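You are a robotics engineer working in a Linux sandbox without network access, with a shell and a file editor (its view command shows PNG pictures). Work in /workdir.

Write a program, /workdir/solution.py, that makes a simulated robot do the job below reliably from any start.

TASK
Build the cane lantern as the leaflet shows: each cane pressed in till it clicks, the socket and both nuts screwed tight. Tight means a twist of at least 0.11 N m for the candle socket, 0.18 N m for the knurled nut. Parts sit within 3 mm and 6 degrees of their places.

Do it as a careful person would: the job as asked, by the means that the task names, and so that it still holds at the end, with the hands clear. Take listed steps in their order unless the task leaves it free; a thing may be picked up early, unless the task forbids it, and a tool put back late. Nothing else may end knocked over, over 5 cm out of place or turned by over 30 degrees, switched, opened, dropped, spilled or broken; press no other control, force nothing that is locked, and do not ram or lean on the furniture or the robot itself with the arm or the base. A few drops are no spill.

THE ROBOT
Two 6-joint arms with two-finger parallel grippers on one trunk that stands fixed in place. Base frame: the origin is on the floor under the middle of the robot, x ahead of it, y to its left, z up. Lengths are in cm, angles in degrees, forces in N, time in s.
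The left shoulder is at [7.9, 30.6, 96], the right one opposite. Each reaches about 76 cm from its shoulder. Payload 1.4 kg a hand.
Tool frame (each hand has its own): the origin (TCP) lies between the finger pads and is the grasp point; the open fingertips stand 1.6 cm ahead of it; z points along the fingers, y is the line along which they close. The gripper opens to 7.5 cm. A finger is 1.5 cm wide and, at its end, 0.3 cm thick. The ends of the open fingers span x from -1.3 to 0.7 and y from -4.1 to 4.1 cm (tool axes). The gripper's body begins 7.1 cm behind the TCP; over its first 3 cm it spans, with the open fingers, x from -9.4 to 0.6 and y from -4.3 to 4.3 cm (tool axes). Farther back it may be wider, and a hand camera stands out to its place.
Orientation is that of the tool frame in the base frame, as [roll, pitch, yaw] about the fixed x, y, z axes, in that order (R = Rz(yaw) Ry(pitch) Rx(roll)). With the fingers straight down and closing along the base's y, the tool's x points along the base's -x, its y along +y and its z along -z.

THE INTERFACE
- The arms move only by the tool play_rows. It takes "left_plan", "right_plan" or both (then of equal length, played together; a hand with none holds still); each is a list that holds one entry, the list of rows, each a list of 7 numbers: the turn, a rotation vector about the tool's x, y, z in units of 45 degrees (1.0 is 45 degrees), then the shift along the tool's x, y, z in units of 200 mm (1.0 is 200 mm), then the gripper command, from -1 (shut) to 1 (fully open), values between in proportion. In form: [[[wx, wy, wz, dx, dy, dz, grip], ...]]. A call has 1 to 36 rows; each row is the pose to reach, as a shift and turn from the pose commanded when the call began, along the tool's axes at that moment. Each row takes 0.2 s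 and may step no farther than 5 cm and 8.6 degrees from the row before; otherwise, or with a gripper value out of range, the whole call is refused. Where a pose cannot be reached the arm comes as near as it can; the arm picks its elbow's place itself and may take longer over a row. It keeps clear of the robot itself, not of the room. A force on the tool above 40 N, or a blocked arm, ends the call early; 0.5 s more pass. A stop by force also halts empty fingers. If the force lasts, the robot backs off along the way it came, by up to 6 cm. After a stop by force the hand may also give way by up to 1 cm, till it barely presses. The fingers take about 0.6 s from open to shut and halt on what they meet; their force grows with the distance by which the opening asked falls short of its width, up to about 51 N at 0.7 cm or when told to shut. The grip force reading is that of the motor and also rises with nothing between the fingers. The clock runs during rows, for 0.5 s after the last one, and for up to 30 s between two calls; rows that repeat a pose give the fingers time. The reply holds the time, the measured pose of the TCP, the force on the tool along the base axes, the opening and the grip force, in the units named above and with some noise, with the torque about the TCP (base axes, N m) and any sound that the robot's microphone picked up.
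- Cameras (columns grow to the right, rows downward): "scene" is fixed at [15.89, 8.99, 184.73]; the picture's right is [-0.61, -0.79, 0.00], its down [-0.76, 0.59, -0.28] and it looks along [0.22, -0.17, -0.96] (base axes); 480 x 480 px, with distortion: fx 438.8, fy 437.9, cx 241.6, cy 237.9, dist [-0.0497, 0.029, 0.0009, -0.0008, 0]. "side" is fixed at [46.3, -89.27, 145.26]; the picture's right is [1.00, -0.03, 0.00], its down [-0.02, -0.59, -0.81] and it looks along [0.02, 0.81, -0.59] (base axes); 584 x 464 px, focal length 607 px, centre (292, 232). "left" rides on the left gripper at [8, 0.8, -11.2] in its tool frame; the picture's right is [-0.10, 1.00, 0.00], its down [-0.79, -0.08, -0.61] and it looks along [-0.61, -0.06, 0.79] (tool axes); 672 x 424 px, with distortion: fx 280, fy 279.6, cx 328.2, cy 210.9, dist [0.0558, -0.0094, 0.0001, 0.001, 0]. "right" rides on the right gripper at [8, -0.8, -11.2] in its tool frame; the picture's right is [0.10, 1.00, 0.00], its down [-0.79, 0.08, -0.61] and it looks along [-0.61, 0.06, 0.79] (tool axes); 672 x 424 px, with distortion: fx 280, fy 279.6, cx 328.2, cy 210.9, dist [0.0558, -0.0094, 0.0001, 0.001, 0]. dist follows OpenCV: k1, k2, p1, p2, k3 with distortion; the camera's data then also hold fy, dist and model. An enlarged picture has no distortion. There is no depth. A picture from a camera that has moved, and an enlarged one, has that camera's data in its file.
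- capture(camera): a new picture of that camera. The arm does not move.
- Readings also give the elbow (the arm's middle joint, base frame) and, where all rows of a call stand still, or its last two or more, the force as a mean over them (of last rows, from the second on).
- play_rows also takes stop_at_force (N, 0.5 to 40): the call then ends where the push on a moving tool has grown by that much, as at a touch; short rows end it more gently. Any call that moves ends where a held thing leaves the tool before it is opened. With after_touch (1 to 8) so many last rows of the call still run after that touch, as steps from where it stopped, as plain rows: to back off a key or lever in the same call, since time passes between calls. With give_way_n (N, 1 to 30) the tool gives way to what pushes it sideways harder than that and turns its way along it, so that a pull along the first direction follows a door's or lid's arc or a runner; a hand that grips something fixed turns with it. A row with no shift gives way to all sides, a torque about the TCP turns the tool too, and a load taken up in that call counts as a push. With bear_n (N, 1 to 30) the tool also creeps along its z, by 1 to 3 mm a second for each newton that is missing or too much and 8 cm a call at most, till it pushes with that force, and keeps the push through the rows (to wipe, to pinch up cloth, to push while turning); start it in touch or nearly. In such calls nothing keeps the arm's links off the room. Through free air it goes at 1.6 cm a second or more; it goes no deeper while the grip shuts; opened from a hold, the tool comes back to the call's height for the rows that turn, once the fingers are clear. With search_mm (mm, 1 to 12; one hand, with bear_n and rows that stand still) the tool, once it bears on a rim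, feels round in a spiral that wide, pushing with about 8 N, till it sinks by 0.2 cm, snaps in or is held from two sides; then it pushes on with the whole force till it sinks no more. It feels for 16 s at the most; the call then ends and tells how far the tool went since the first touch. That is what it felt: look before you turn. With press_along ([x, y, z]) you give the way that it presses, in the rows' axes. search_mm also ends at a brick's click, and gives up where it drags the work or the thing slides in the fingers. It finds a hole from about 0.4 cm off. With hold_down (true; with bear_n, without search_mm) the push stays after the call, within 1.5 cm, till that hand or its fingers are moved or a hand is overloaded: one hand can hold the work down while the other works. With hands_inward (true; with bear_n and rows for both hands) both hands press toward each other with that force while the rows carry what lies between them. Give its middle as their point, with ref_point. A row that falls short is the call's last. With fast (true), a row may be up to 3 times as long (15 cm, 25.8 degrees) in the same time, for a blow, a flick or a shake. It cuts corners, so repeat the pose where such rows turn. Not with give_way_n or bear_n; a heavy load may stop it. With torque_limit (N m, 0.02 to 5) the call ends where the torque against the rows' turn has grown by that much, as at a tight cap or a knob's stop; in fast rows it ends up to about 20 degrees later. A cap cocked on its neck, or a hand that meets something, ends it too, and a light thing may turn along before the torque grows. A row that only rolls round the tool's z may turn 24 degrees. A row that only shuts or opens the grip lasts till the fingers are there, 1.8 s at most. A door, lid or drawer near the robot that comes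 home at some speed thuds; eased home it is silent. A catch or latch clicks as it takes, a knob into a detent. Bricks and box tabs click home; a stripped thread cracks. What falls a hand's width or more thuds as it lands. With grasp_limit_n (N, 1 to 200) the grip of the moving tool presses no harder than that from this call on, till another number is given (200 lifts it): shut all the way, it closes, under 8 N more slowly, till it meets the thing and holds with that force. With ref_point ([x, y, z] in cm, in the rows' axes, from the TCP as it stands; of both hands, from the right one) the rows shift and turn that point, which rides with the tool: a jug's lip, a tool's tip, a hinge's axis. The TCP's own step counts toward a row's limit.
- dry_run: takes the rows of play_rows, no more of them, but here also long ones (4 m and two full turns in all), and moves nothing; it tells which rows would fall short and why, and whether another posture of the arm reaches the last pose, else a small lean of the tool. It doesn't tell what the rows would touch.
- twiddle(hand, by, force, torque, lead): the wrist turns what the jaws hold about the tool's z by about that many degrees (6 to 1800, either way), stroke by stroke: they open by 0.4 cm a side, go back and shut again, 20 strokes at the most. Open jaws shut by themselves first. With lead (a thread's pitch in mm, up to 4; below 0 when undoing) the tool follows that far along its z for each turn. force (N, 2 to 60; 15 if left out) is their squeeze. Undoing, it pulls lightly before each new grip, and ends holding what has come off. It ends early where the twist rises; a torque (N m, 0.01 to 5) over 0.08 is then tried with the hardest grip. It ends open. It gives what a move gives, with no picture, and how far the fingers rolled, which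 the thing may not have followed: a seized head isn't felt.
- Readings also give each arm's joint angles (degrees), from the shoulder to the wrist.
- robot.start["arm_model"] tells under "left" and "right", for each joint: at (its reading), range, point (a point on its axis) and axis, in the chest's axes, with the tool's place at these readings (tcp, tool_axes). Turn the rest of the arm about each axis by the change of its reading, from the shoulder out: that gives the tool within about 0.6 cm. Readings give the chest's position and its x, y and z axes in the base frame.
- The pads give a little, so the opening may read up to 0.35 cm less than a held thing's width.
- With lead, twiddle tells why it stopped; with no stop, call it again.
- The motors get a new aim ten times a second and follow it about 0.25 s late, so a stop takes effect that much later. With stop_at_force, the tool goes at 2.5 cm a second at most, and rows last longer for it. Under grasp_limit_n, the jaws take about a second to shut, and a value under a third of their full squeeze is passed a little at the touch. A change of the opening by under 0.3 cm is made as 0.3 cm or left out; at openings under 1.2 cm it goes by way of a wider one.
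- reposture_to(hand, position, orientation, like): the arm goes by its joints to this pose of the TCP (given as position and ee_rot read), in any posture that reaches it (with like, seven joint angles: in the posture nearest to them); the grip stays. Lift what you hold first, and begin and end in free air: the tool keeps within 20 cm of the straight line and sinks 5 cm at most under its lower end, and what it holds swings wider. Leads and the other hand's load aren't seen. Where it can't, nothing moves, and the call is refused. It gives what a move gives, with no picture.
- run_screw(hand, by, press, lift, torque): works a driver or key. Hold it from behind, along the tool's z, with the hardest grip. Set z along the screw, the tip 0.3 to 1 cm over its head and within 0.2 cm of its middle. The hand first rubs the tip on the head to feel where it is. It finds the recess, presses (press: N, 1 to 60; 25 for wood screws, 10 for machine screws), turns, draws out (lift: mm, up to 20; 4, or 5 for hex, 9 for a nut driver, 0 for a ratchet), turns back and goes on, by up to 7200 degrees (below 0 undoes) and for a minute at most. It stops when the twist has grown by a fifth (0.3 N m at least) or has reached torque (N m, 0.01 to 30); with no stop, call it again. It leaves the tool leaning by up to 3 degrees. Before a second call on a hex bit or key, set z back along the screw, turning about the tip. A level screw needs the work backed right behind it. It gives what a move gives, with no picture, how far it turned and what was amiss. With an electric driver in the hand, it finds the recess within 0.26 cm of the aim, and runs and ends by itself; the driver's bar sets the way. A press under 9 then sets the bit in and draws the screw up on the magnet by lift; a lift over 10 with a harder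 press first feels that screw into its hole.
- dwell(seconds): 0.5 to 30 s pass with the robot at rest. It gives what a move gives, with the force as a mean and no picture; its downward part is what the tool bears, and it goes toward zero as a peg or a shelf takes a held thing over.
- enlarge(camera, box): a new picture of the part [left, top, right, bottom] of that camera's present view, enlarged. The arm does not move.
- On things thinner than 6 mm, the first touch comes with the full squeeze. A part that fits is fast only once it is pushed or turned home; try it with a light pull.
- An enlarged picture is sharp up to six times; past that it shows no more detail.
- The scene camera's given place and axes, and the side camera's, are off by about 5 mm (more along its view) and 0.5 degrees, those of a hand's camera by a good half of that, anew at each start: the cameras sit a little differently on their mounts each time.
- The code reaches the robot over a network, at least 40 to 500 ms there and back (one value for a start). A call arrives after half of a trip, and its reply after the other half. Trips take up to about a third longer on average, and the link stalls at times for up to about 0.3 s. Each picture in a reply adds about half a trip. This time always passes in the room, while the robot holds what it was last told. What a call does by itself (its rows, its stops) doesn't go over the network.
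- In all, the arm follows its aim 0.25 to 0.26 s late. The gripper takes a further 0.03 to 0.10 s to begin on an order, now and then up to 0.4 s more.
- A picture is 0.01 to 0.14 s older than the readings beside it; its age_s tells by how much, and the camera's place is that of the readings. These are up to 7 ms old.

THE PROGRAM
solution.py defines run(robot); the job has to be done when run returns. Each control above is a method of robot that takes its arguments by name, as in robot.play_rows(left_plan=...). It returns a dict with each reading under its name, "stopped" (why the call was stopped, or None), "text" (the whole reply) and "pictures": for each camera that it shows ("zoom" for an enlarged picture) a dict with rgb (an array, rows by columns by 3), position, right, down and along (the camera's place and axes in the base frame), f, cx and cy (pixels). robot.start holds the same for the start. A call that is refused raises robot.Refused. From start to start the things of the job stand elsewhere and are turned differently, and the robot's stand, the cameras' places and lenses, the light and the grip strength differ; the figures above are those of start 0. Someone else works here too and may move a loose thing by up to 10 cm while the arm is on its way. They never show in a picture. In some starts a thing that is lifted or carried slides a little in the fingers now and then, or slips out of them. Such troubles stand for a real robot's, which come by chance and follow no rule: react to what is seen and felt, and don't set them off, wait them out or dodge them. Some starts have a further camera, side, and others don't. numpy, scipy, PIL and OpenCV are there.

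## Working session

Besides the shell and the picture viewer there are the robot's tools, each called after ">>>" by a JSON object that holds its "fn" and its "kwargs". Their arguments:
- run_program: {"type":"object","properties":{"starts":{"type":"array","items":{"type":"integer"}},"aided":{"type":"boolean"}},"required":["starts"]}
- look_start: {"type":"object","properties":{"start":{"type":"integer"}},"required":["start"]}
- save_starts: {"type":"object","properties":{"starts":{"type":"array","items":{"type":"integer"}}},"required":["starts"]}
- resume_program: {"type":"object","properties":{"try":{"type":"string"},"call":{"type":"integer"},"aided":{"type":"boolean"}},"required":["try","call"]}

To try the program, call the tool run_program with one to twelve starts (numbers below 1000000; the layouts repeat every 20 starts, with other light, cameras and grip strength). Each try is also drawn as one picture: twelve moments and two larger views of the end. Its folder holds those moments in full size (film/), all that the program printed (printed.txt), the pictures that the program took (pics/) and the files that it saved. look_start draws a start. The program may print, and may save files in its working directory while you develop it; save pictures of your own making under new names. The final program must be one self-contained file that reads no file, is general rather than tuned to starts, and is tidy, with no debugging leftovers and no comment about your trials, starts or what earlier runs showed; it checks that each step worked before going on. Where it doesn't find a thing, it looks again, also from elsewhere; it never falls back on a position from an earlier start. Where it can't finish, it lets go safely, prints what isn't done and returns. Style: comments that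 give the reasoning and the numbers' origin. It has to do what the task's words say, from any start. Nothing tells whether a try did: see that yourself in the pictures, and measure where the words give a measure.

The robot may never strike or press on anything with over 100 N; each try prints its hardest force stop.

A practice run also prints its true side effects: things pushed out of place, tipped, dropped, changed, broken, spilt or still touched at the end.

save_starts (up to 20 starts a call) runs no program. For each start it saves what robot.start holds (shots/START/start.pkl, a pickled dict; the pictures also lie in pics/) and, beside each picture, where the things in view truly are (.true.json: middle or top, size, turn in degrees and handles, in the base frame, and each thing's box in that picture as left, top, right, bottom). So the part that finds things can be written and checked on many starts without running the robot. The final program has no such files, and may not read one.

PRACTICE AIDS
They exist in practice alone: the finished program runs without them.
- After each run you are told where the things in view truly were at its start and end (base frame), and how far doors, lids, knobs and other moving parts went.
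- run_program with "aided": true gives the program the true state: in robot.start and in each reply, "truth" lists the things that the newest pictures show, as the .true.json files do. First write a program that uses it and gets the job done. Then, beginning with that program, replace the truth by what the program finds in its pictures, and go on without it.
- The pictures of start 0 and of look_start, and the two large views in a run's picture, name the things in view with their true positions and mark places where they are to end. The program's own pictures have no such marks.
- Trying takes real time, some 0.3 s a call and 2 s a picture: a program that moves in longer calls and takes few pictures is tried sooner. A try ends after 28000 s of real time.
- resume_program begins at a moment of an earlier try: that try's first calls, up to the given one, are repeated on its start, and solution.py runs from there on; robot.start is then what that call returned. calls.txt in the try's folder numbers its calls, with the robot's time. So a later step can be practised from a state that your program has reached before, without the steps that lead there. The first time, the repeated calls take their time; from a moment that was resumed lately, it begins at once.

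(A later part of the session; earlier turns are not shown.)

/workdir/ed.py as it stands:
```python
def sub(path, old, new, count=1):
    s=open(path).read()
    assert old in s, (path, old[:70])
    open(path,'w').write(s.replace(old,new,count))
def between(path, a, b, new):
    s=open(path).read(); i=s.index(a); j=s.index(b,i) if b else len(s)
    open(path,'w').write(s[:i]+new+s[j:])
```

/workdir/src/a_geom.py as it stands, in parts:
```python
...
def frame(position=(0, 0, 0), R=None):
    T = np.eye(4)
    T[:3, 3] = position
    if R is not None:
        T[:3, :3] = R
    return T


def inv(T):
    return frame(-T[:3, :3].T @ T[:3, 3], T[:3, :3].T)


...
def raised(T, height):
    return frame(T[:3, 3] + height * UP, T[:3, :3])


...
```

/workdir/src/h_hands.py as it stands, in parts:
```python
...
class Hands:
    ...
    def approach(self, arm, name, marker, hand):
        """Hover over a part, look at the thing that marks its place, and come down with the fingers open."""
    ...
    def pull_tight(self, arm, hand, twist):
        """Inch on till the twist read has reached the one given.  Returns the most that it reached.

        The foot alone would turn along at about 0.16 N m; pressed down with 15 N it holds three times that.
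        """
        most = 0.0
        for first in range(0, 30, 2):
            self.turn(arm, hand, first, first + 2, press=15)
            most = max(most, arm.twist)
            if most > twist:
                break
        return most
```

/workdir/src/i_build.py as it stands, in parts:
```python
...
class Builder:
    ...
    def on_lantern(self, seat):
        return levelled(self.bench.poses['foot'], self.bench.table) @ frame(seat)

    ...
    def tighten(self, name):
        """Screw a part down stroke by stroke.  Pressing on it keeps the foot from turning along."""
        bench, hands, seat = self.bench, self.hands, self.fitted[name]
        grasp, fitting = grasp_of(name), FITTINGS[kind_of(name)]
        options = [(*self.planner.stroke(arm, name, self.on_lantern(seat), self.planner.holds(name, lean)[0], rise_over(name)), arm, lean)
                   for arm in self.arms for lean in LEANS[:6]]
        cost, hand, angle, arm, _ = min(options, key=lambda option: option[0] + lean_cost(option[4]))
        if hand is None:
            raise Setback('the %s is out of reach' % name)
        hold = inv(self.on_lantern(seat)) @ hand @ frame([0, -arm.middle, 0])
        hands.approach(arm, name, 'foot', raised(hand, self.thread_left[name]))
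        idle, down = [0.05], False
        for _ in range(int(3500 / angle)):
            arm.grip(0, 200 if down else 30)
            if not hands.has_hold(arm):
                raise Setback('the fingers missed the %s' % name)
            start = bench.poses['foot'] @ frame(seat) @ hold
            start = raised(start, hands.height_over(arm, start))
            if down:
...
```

View /workdir/runs/030_start0/film.png

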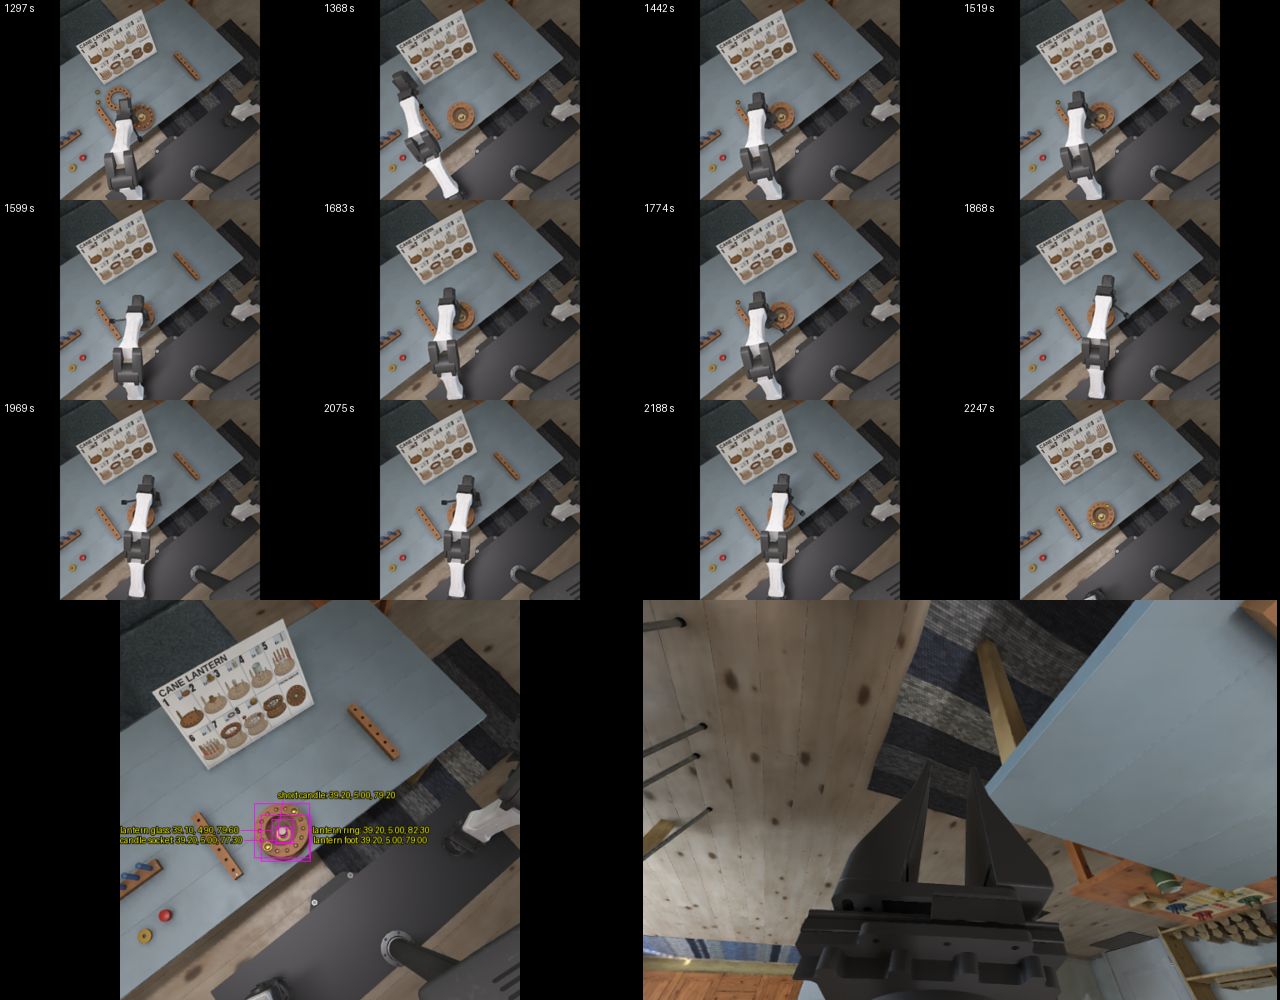

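```bash
cd /workdir && python3 - <<'EOF'
from ed import *
sub('src/h_hands.py',"press=15)","press=12)")
sub('src/h_hands.py',"pressed down with 15 N it holds three times that","pressed down with 12 N it holds three times that")
sub('src/i_build.py',"        hold = inv(self.on_lantern(seat)) @ hand @ frame([0, -arm.middle, 0])\n        hands.approach(arm, name, 'foot', raised(hand, self.thread_left[name]))",
"        hand = raised(hand, 0.2)  # pressing sinks the fingertips that much, and rubbing on the ring would pass for twist\n        hold = inv(self.on_lantern(seat)) @ hand @ frame([0, -arm.middle, 0])\n        hands.approach(arm, name, 'foot', raised(hand, self.thread_left[name]))")
EOF
(python3 t23.py 0 1 2 3 4 5 6 7 8 9 > tmp/a.txt & python3 t23.py 10 11 12 13 14 15 16 17 18 19 > tmp/b.txt; wait); cat tmp/a.txt tmp/b.txt | cut -c1-330
```

```text
0 rg:l20/1.0 ->(59,9,0) ft:r0/0.3 ->(40,4,105) | st:r20/3.5 ce:r10/0.2 gs:r10/0.5 | 30/3 20/2 10/2 0/2 10/2 20/2 10/1 0/2 0/2 20/2 10/2 20/2 | rg:l10/2.8 n1:l38/4.1 ->(48,33,0) n1:l0/2.5 n2:l30/1.9 ->(48,33,0) n2:l10/2.3 29s
1 ft:l10/1.3 ->(40,-4,75) | st:l20/3.5 ce:r10/0.3 gs:r45/4.4 ->(49,-18,0) gs:r0/0.1 | 10/2 0/2 0/2 20/2 20/2 20/2 30/3 20/2 10/2 0/2 0/2 20/2 | rg:l0/1.8 n1:l38/3.0 ->(50,23,0) n1:l0/2.4 n2:l45/4.3 ->(47,12,0) n2:l20/3.4 29s
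2 ft:l10/1.8 ->(39,-7,60) | st:r20/3.8 ce:r10/0.3 gs:r60/8.6 ->(49,-42,0) gs:r0/0.0 | 0/2 0/2 0/2 20/2 10/2 20/2 20/3 10/2 30/3 10/2 0/2 20/2 | rg:l0/2.0 n1:r0/2.4 n2:l20/3.5 24s
3 rg:l10/0.6 ->(55,9,0) ft:r20/1.8 ->(35,8,0) | st:r0/4.3 ce:l0/0.5 gs:r10/0.3 | 0/3 20/2 10/2 0/2 0/2 10/2 0/2 20/2 10/2 10/2 0/2 0/3 | rg:l10/2.2 n1:l0/2.2 n2:l0/2.5 22s
4 ft:l10/0.4 ->(36,-4,0) | st:r20/3.7 ce:l0/0.2 gs:r20/0.9 | 0/2 20/2 10/2 20/2 0/2 10/2 0/2 20/2 10/2 20/2 0/2 10/2 | rg:l10/1.7 n1:l20/3.2 n2:l30/2.9 ->(50,33,0) n2:l0/2.4 22s
5 gs:r0/0.0 ->(48,-41,0) ft:l20/1.4 ->(39,-8,30) | st:l20/3.5 ce:r20/0.9 gs:r0/0.1 | 0/2 0/2 20/2 20/2 10/2 20/2 20/3 20/3 10/2 0/2 0/2 20/2 | rg:l0/2.1 n1:l20/3.4 n2:r38/3.4 ->(50,-19,0) n2:r0/2.4 27s
6 ft:r20/2.2 ->(39,13,135) | st:r20/3.7 ce:r20/0.8 gs:r20/0.9 | 20/3 30/3 10/2 10/2 10/2 20/2 0/2 0/2 0/2 20/2 10/2 20/2 | rg:l10/2.4 n1:l30/2.0 ->(47,38,0) n1:l0/2.4 n2:l0/3.4 26s
7 st:l0/0.0 ->(38,17,0) ft:r38/3.7 ->(40,3,90) | st:l20/3.5 ce:r10/0.3 gs:r10/0.2 | 0/2 20/2 10/2 10/2 10/2 20/2 10/1 10/2 10/2 0/2 20/2 20/2 | rg:l0/1.3 n1:l30/1.9 ->(50,26,0) n1:l0/2.2 n2:l10/4.2 21s
8 ft:r0/0.7 ->(40,-9,45) | st:r20/4.1 ce:r0/0.2 gs:r30/1.9 | 0/2 0/2 0/2 20/2 10/2 20/2 20/3 20/3 10/2 20/2 10/2 20/2 | rg:l0/2.3 n1:l20/3.3 n2:r0/2.3 19s
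9 ft:r10/0.7 ->(41,-4,75) | st:r20/3.7 ce:r0/0.3 gs:l38/3.3 ->(45,38,0) gs:l10/0.5 | 10/1 10/2 0/2 0/2 20/2 20/2 30/3 20/2 10/2 0/3 0/2 20/2 | rg:l0/2.0 n1:l10/2.5 n2:r30/1.9 ->(49,-18,0) n2:r0/2.4 25s
10 rg:l20/1.3 ->(65,34,0) ft:r0/0.4 ->(35,8,0) | st:l20/4.3 ce:r38/3.0 ->(50,-29,0) ce:r10/0.2 gs:l38/3.4 ->(30,-9,0) gs:l0/0.1 | 0/3 20/2 10/2 0/2 0/2 10/2 0/2 20/2 10/2 10/2 0/2 10/3 | rg:l0/2.7 n1:l20/3.1 n2:l0/2.4 27s
11 n1:l0/0.0 ->(39,43,0) ft:r20/0.9 ->(41,4,105) | st:r20/3.5 ce:l45/5.1 ->(49,43,0) ce:l10/0.3 gs:r10/0.6 | 20/3 20/2 10/2 0/3 10/2 20/2 10/2 10/2 0/2 0/2 20/2 20/2 | rg:l0/2.1 n1:l0/2.4 n2:l38/3.0 ->(49,18,0) n2:l10/2.3 26s
12 ft:r10/0.9 ->(36,-7,0) | st:r20/3.5 ce:r10/0.3 gs:r0/0.1 | 0/2 20/2 10/2 10/2 0/2 10/2 0/3 20/2 10/2 20/2 0/2 10/2 | rg:l10/1.8 n1:l20/3.4 n2:l0/2.4 19s
13 | st:l20/3.8 ce:r10/1.7 gs:r20/0.9 | 30/3 10/2 10/2 0/2 0/2 0/1 0/2 20/2 10/2 10/2 0/2 0/2 | rg:l0/1.7 n1:l0/2.1 n2:l10/3.1 22s
14 ft:r20/1.6 ->(45,-9,45) | st:r20/3.7 ce:r0/0.3 gs:r60/8.2 ->(50,-26,0) gs:r0/0.1 | 10/2 0/2 0/2 20/2 20/2 30/4 20/3 20/3 10/2 10/2 20/2 30/3 | rg:l10/2.7 n1:r38/3.0 ->(50,-25,0) n1:r10/2.4 n2:l0/0.2 ->(48,33,0) n2:l30/4.9 31s
15 ft:r0/1.1 ->(38,-5,0) | st:r20/3.5 ce:l30/2.0 gs:r38/3.0 ->(49,-18,0) gs:r0/0.1 | 0/2 20/2 10/2 20/2 0/2 20/3 0/2 20/2 10/2 20/2 0/2 20/2 | rg:l10/1.8 n1:l20/3.4 n2:l53/6.9 ->(50,23,0) n2:l0/2.3 28s
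16 ft:r10/0.9 ->(44,-9,45) | st:r20/3.7 ce:r10/0.2 gs:r10/0.2 | 0/2 0/2 0/2 20/2 20/2 30/4 20/3 20/3 10/2 20/2 20/3 30/3 | rg:r0/2.6 n1:r38/3.0 ->(50,-24,0) n1:r10/2.3 FAIL the nut 2 cannot be got at 76s
17 ft:r10/0.5 ->(42,3,105) | st:r20/3.6 ce:l53/6.4 ->(47,43,0) ce:l10/0.3 gs:r10/0.4 | 20/3 20/2 10/2 0/3 0/2 20/2 0/2 0/3 0/2 0/2 20/2 20/2 | rg:l0/1.8 n1:r38/3.1 ->(48,-15,0) n1:r20/3.6 n2:l10/5.7 26s
18 ft:l10/0.4 ->(44,-3,90) | st:r20/3.5 ce:r20/0.9 gs:l50/5.9 ->(40,49,0) gs:l10/0.3 | 20/2 20/2 20/3 10/2 20/2 30/5 0/3 20/2 10/2 10/2 30/3 30/3 | rg:l0/2.1 n1:l53/8.7 ->(50,27,0) n1:l10/2.7 n2:l20/6.1 28s
19 ft:l0/0.3 ->(36,-4,0) | st:r20/3.4 ce:r0/1.6 gs:l0/0.5 | 0/2 10/2 10/2 20/2 0/2 0/2 0/2 20/2 10/2 20/2 0/2 0/1 | rg:l10/1.7 n1:l10/2.5 n2:l30/1.9 ->(50,33,0) n2:l0/2.4 20s
```

```bash
cd /workdir && ls && wc src/* && cat mk.sh x11.py && cat src/a_geom.py src/b_parts.py src/c_view.py
```

```text
bot.py
cam.py
dev_hooks.py
dev_tiles.py
ed.py
exp1.py
exp2.py
exp3.py
exp4.py
exp5.py
fit0.py
fit1.py
kin.py
lib.py
meas.py
mk.sh
mont.py
pics
runs
shots
solution.py
src
start0
t1.py
t10.py
t11.py
t12.py
t13.py
t14.py
t15.py
t16.py
t17.py
t18.py
t19.py
t2.py
t20.py
t21.py
t22.py
t23.py
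t24.py
t25.py
t26.py
t27.py
t28.py
t29.py
t3.py
t4.py
t5.py
t6.py
t7.py
t8.py
t9.py
tmp
x1.py
x10.py
x11.py
x12.py
x2.py
x3.py
x4.py
x5.py
x6.py
x7.py
x8.py
x9.py
  111   401  2997 src/a_geom.py
  111   843  5662 src/b_parts.py
   76   421  3199 src/c_view.py
  151  1216  8862 src/d_fit.py
  268  1815 14031 src/e_arm.py
  146   961  8364 src/f_survey.py
  306  2054 17004 src/g_bench.py
  307  1993 16282 src/h_hands.py
  284  1527 14826 src/i_build.py
 1760 11231 91227 total
#!/bin/bash
# mk.sh [dev script]: build solution.py
cd /workdir; cat src/[a-z]_*.py > solution.py
[ -n "$1" ] && cat dev_hooks.py $1 >> solution.py
python3 -c "import ast;ast.parse(open('solution.py').read())" && wc -l solution.py
@dev_run
def run(robot):
    drive(robot,Builder(robot))
"""Build the cane lantern: socket, candle, glass, twelve canes, ring and two nuts.

Lengths are in cm and angles in degrees unless a name says otherwise.  Poses are 4x4 matrices in the base
frame.  The scene camera finds the parts to about a centimetre.  Everything finer is seen by the hand that does
the work, by fitting a part's outline to an enlarged picture shortly before it is taken or put down.
"""
from collections import namedtuple
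from contextlib import contextmanager
from functools import lru_cache
from itertools import product

import cv2
import numpy as np
from scipy.ndimage import gaussian_filter1d
from scipy.spatial import ConvexHull

UP = np.array([0.0, 0.0, 1.0])


class Setback(Exception):
    """A step did not work; whoever catches this looks again and has another go."""


class Lost(Setback):
    """A thing is not where it was last seen, so the whole table has to be looked over."""

    def __init__(self, name):
        super().__init__('the %s is not where it was' % name)
        self.name = name


# ---------------------------------------------------------------- geometry

def rot(vector):
    """The rotation matrix of a rotation vector in degrees."""
    return cv2.Rodrigues(np.radians(np.asarray(vector, float)))[0]


def rotvec(R):
    return np.degrees(cv2.Rodrigues(np.ascontiguousarray(R))[0].ravel())


def squared_up(M):
    """The rotation nearest to a matrix of rounded axes."""
    U, _, V = np.linalg.svd(M)
    return U @ V


def frame(position=(0, 0, 0), R=None):
    T = np.eye(4)
    T[:3, 3] = position
    if R is not None:
        T[:3, :3] = R
    return T


def inv(T):
    return frame(-T[:3, :3].T @ T[:3, 3], T[:3, :3].T)


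def carried(T, points):
    return np.asarray(points, float) @ T[:3, :3].T + T[:3, 3]


def nudged(T, step):
    """T shifted by step[:3] and turned about its own origin by step[3:], both along the base axes."""
    return frame(T[:3, 3] + step[:3], rot(step[3:6]) @ T[:3, :3])


def gap_to(T, goal):
    """The step that nudges T onto goal."""
    return np.r_[goal[:3, 3] - T[:3, 3], rotvec(goal[:3, :3] @ T[:3, :3].T)]


def raised(T, height):
    return frame(T[:3, 3] + height * UP, T[:3, :3])


def upright(position, yaw=0.0):
    return frame(position, rot(yaw * UP))


def bearing(vector):
    return np.degrees(np.arctan2(vector[1], vector[0]))


def toward(angle):
    a = np.radians(angle)
    return np.stack([np.cos(a), np.sin(a), 0 * a], -1)


def wrapped(angle, period=360.0):
    return (angle + period / 2) % period - period / 2


def tilt_of(T):
    return np.degrees(np.arccos(np.clip(T[2, 2], -1, 1)))


def flat_distance(a, b):
    return np.linalg.norm((np.asarray(a) - b)[..., :2], axis=-1)


def hand_pose(position, heading, lean=0.0):
    """Fingers down and closing level, leaning forward by lean; the camera looks along heading."""
    return frame(position, rot(heading * UP) @ rot([0, -lean, 0]) @ np.diag([-1.0, 1.0, -1.0]))


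def heading_of(T):
    return bearing(T[:3, 1]) - 90


# ---------------------------------------------------------------- the parts

# Pictures are turned into three tones (see tones_of).  A material is the mix of them that steps down by about 1
# from a part to what lies behind it.
WOOD = (1.2, 0.0, 0.0)
BRASS = (0.0, 4.0, 0.0)
WAX = (4.0, 0.0, 0.7)
PANE = (-1.0, 35.0, 0.0)
SHADE = (0.0, 0.0, -1.5)
NOTHING = (0.0, 0.0, 0.0)


class Shape:
    """A part as upright barrels (x, y, radius, bottom, top, material) and holes (x, y, radius, z, material).

    The origin is the middle of its underside.  Screens are barrels that hide edges but are not fitted.  A rack
    also has a wooden block (length, width, height).
    """

    def __init__(self, barrels=(), holes=(), screens=(), block=None):
        self.barrels, self.holes, self.screens, self.block = list(barrels), list(holes), list(screens), block

    def __add__(self, other):
        return Shape(self.barrels + other.barrels, self.holes + other.holes, self.screens + other.screens, self.block)

    def at(self, offset):
        x, y, z = offset
        shifted = [[(a + x, b + y, r, low + z, high + z, m) for a, b, r, low, high, m in group]
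                   for group in (self.barrels, self.screens)]
        return Shape(shifted[0], [(a + x, b + y, r, h + z, m) for a, b, r, h, m in self.holes], shifted[1])

    def as_screen(self):
        return Shape(screens=self.barrels + self.screens)

    @property
    def radius(self):
        return max(np.hypot(x, y) + r for x, y, r, *_ in self.barrels)

    @property
    def height(self):
        return max(barrel[4] for barrel in self.barrels)

    def hull(self, margin, levels=2):
        """Points round the part, with a margin, less than a cane's width apart."""
        return np.vstack([[x, y, z] + (r + margin) * toward(np.linspace(0, 360, max(12, int(8 * r)), endpoint=False))
                          for x, y, r, low, high, _ in self.barrels for z in np.linspace(low, high, levels)])


# Sizes were measured in enlarged pictures.  Foot and ring share 14 stations; the posts stand at 0 and 7.
PLATE_RADIUS, RING_BORE, STATION_RADIUS = 7.8, 4.6, 6.2
FOOT_TOP, RING_HEIGHT, POST_SHOULDER, POST_TOP = 1.8, 1.4, 7.6, 10.0
CANE_RADIUS, CANE_LENGTH, CANE_SEAT = 0.45, 8.2, 0.6  # a cane ends as high above the table in rack and foot
RACK_TOP, RACK_PITCH, RACK_SIZE = 2.55, 3.8, (23.8, 3.0)
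STATION_ANGLES = np.arange(14) * 360 / 14
STATIONS = STATION_RADIUS * toward(STATION_ANGLES)
POSTS = (0, 7)
HOLES = [k for k in range(14) if k not in POSTS]

# The outlines end where the chamfers begin, a little short of the faces.
POST = Shape([(0, 0, 0.64, FOOT_TOP, POST_SHOULDER, BRASS), (0, 0, 0.39, POST_SHOULDER, POST_TOP - 0.05, BRASS)])
BARE_FOOT = Shape([(0, 0, 7.78, 0.2, FOOT_TOP - 0.15, WOOD)]) + POST.at(STATIONS[0]) + POST.at(STATIONS[7])
FOOT_HOLE = Shape(holes=[(0, 0, 0.45, FOOT_TOP - 0.05, SHADE)])
FOOT = sum((FOOT_HOLE.at(STATIONS[k]) for k in HOLES), BARE_FOOT)
RING = Shape([(0, 0, 7.78, 0.1, RING_HEIGHT - 0.1, WOOD)],
             [(x, y, 0.49, RING_HEIGHT - 0.15, SHADE) for x, y, _ in STATIONS])
CANE = Shape([(0, 0, CANE_RADIUS, 0.22, CANE_LENGTH - 0.22, WOOD)])
SOCKET = Shape([(0, 0, 2.39, 0, 0.23, BRASS), (0, 0, 1.38, 0.4, 2.95, BRASS)])
CANDLE = Shape([(0, 0, 1.1, 0, 3.35, WAX)])
GLASS = Shape([(0, 0, 2.78, 0, 7.6, PANE)])
NUT = Shape([(0, 0, 1.27, 0.1, 1.2, BRASS), (0, 0, 0.7, 1.2, 1.65, BRASS)])

RACK_PLACES = np.array([[(k - 2.5) * RACK_PITCH, 0, CANE_SEAT] for k in range(6)])


def rack_with(places):
    """A rack with canes in these of its six places.  For what it hides, its block is a row of screens."""
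    block = Shape(screens=[(x, 0, 1.6, 0, RACK_TOP, WOOD) for x in np.linspace(-10.6, 10.6, 15)], block=(*RACK_SIZE, RACK_TOP))
    empty = Shape(holes=[(0, 0, 0.48, RACK_TOP - CANE_SEAT, SHADE)])
    return sum(((CANE if k in places else empty).at(place) for k, place in enumerate(RACK_PLACES)), block)


FULL_RACK = rack_with(range(6))

# How a part is taken: the height of the fingertips on it, its width there, the opening that clears it, the squeeze
# and its weight (N); where it is pinched, from which headings, and the turn after which it looks the same.
# The foot is carried by a post and the ring by its wall, both with the pads across the lever of their weight.
Grasp = namedtuple('Grasp', 'tip width opening force weight pinch headings period', defaults=[np.zeros(3), (0,), 0])
GRASPS = {'foot': Grasp(5.6, 1.3, 3.2, 200, 4.0, STATIONS[0], (90, 65, 115, -90, -65, -115), 180),
          'ring': Grasp(0.3, 3.2, 4.6, 200, 1.0, STATIONS[0], (90, -90), 360 / 14),
          'socket': Grasp(1.3, 2.8, 4.2, 30, 0.8), 'candle': Grasp(2.2, 2.2, 3.8, 15, 0.1),
          'glass': Grasp(5.4, 5.6, 7.5, 15, 0.8), 'nut': Grasp(0.45, 2.6, 4.0, 30, 0.5),
          'cane': Grasp(6.5, 0.9, 2.2, 200, 0.0)}

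# How a part goes onto the lantern: its seat's height over the table, how far above that it would land on a miss
# (mouth), and how far above it a light push leaves it once it has gone in (rest).  twist is the least that the
# task calls tight, in N m.
Fitting = namedtuple('Fitting', 'seat mouth rest twist', defaults=[0])
FITTINGS = {'socket': Fitting(FOOT_TOP, 1.05, 0.4, 0.11), 'candle': Fitting(FOOT_TOP + 1.45, 1.55, 0.0),
             'glass': Fitting(FOOT_TOP, 0.4, 0.0), 'cane': Fitting(CANE_SEAT, FOOT_TOP - CANE_SEAT, 0.1),
             'ring': Fitting(POST_SHOULDER, POST_TOP - POST_SHOULDER, 0.0),
             'nut': Fitting(POST_SHOULDER + RING_HEIGHT, 1.0, 0.75, 0.18)}
INTO_RACK = Fitting(CANE_SEAT, RACK_TOP - CANE_SEAT, 0.0)


def kind_of(name):
    return name.split()[0]


def grasp_of(name):
    return GRASPS[kind_of(name)]

# ---------------------------------------------------------------- pictures

class View:
    """A picture with its camera."""

    def __init__(self, picture, pose=None):
        self.rgb = picture.get('rgb')
        self.pose = self.stated_pose(picture) if pose is None else pose
        self.f = np.array([picture['f'], picture.get('fy', picture['f'])], float)
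        self.centre = np.array([picture['cx'], picture['cy']], float)
        self.dist = np.array(picture.get('dist', [0] * 5), float)
        self.size = np.array(self.rgb.shape[1::-1])
        self.fingers = []  # corner points of each finger, if the camera rides on a hand
        self._tones = None

    @staticmethod
    def stated_pose(picture):
        axes = np.array([picture['right'], picture['down'], picture['along']], float).T
        return frame(picture['position'], squared_up(axes))

    @property
    def tones(self):
        if self._tones is None:
            self._tones = tones_of(cv2.GaussianBlur(self.rgb.astype(np.float32), (0, 0), 1.0))
        return self._tones

    def project(self, points):
        X = (np.asarray(points, float) - self.pose[:3, 3]) @ self.pose[:3, :3]
        depth = np.maximum(X[..., 2], 0.5)
        x, y = X[..., 0] / depth, X[..., 1] / depth
        if self.dist.any():
            k1, k2, p1, p2, k3 = self.dist
            r = np.minimum(x * x + y * y, 2.5)  # beyond the picture's corners the polynomial would fold back
            g = 1 + r * (k1 + r * (k2 + r * k3))
            x, y = x * g + 2 * p1 * x * y + p2 * (r + 2 * x * x), y * g + p1 * (r + 2 * y * y) + 2 * p2 * x * y
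        return np.stack([x, y], -1) * self.f + self.centre

    def shows(self, pixels, margin=0):
        return np.all((pixels >= margin) & (pixels <= self.size - 1 - margin), axis=-1)

    def covered(self, pixels):
        """Which pixels show a finger."""
        hidden = np.zeros(len(pixels), bool)
        for corners in self.fingers:
            sides = ConvexHull(self.project(corners)).equations
            hidden |= np.all(pixels @ sides[:, :2].T + sides[:, 2] < 0, 1)
        return hidden

    def pixels_per_cm(self, point):
        return self.f[0] / max((point - self.pose[:3, 3]) @ self.pose[:3, 2], 1.0)

    def box_round(self, points):
        """The part of the picture that holds these points, or None if they are out of sight."""
        pixels = self.project(points)
        low, high = np.maximum(pixels.min(0), 0), np.minimum(pixels.max(0), self.size)
        return [int(v) for v in np.r_[low, high]] if np.all(high - low > 12) else None


WARM, GREEN, LIGHT = 0, 1, 2


def tones_of(rgb):
    """Log colour ratios, which shade and exposure hardly change, and log brightness.

    Against the blue-grey table WARM is about +1 for wood and brass and +0.2 for the candle.  GREEN is about
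    +0.3 for brass, -0.05 for wood and +0.03 for the glass.
    """
    r, g, b = np.log(np.moveaxis(rgb, -1, 0) + 8)
    return np.stack([r - b, g - (r + b) / 2, (r + g) / 2], -1).astype(np.float32)


def sampled(image, pixels):
    pixels = pixels.astype(np.float32)
    return cv2.remap(image, pixels[..., 0], pixels[..., 1], cv2.INTER_LINEAR, borderMode=cv2.BORDER_REPLICATE)
```

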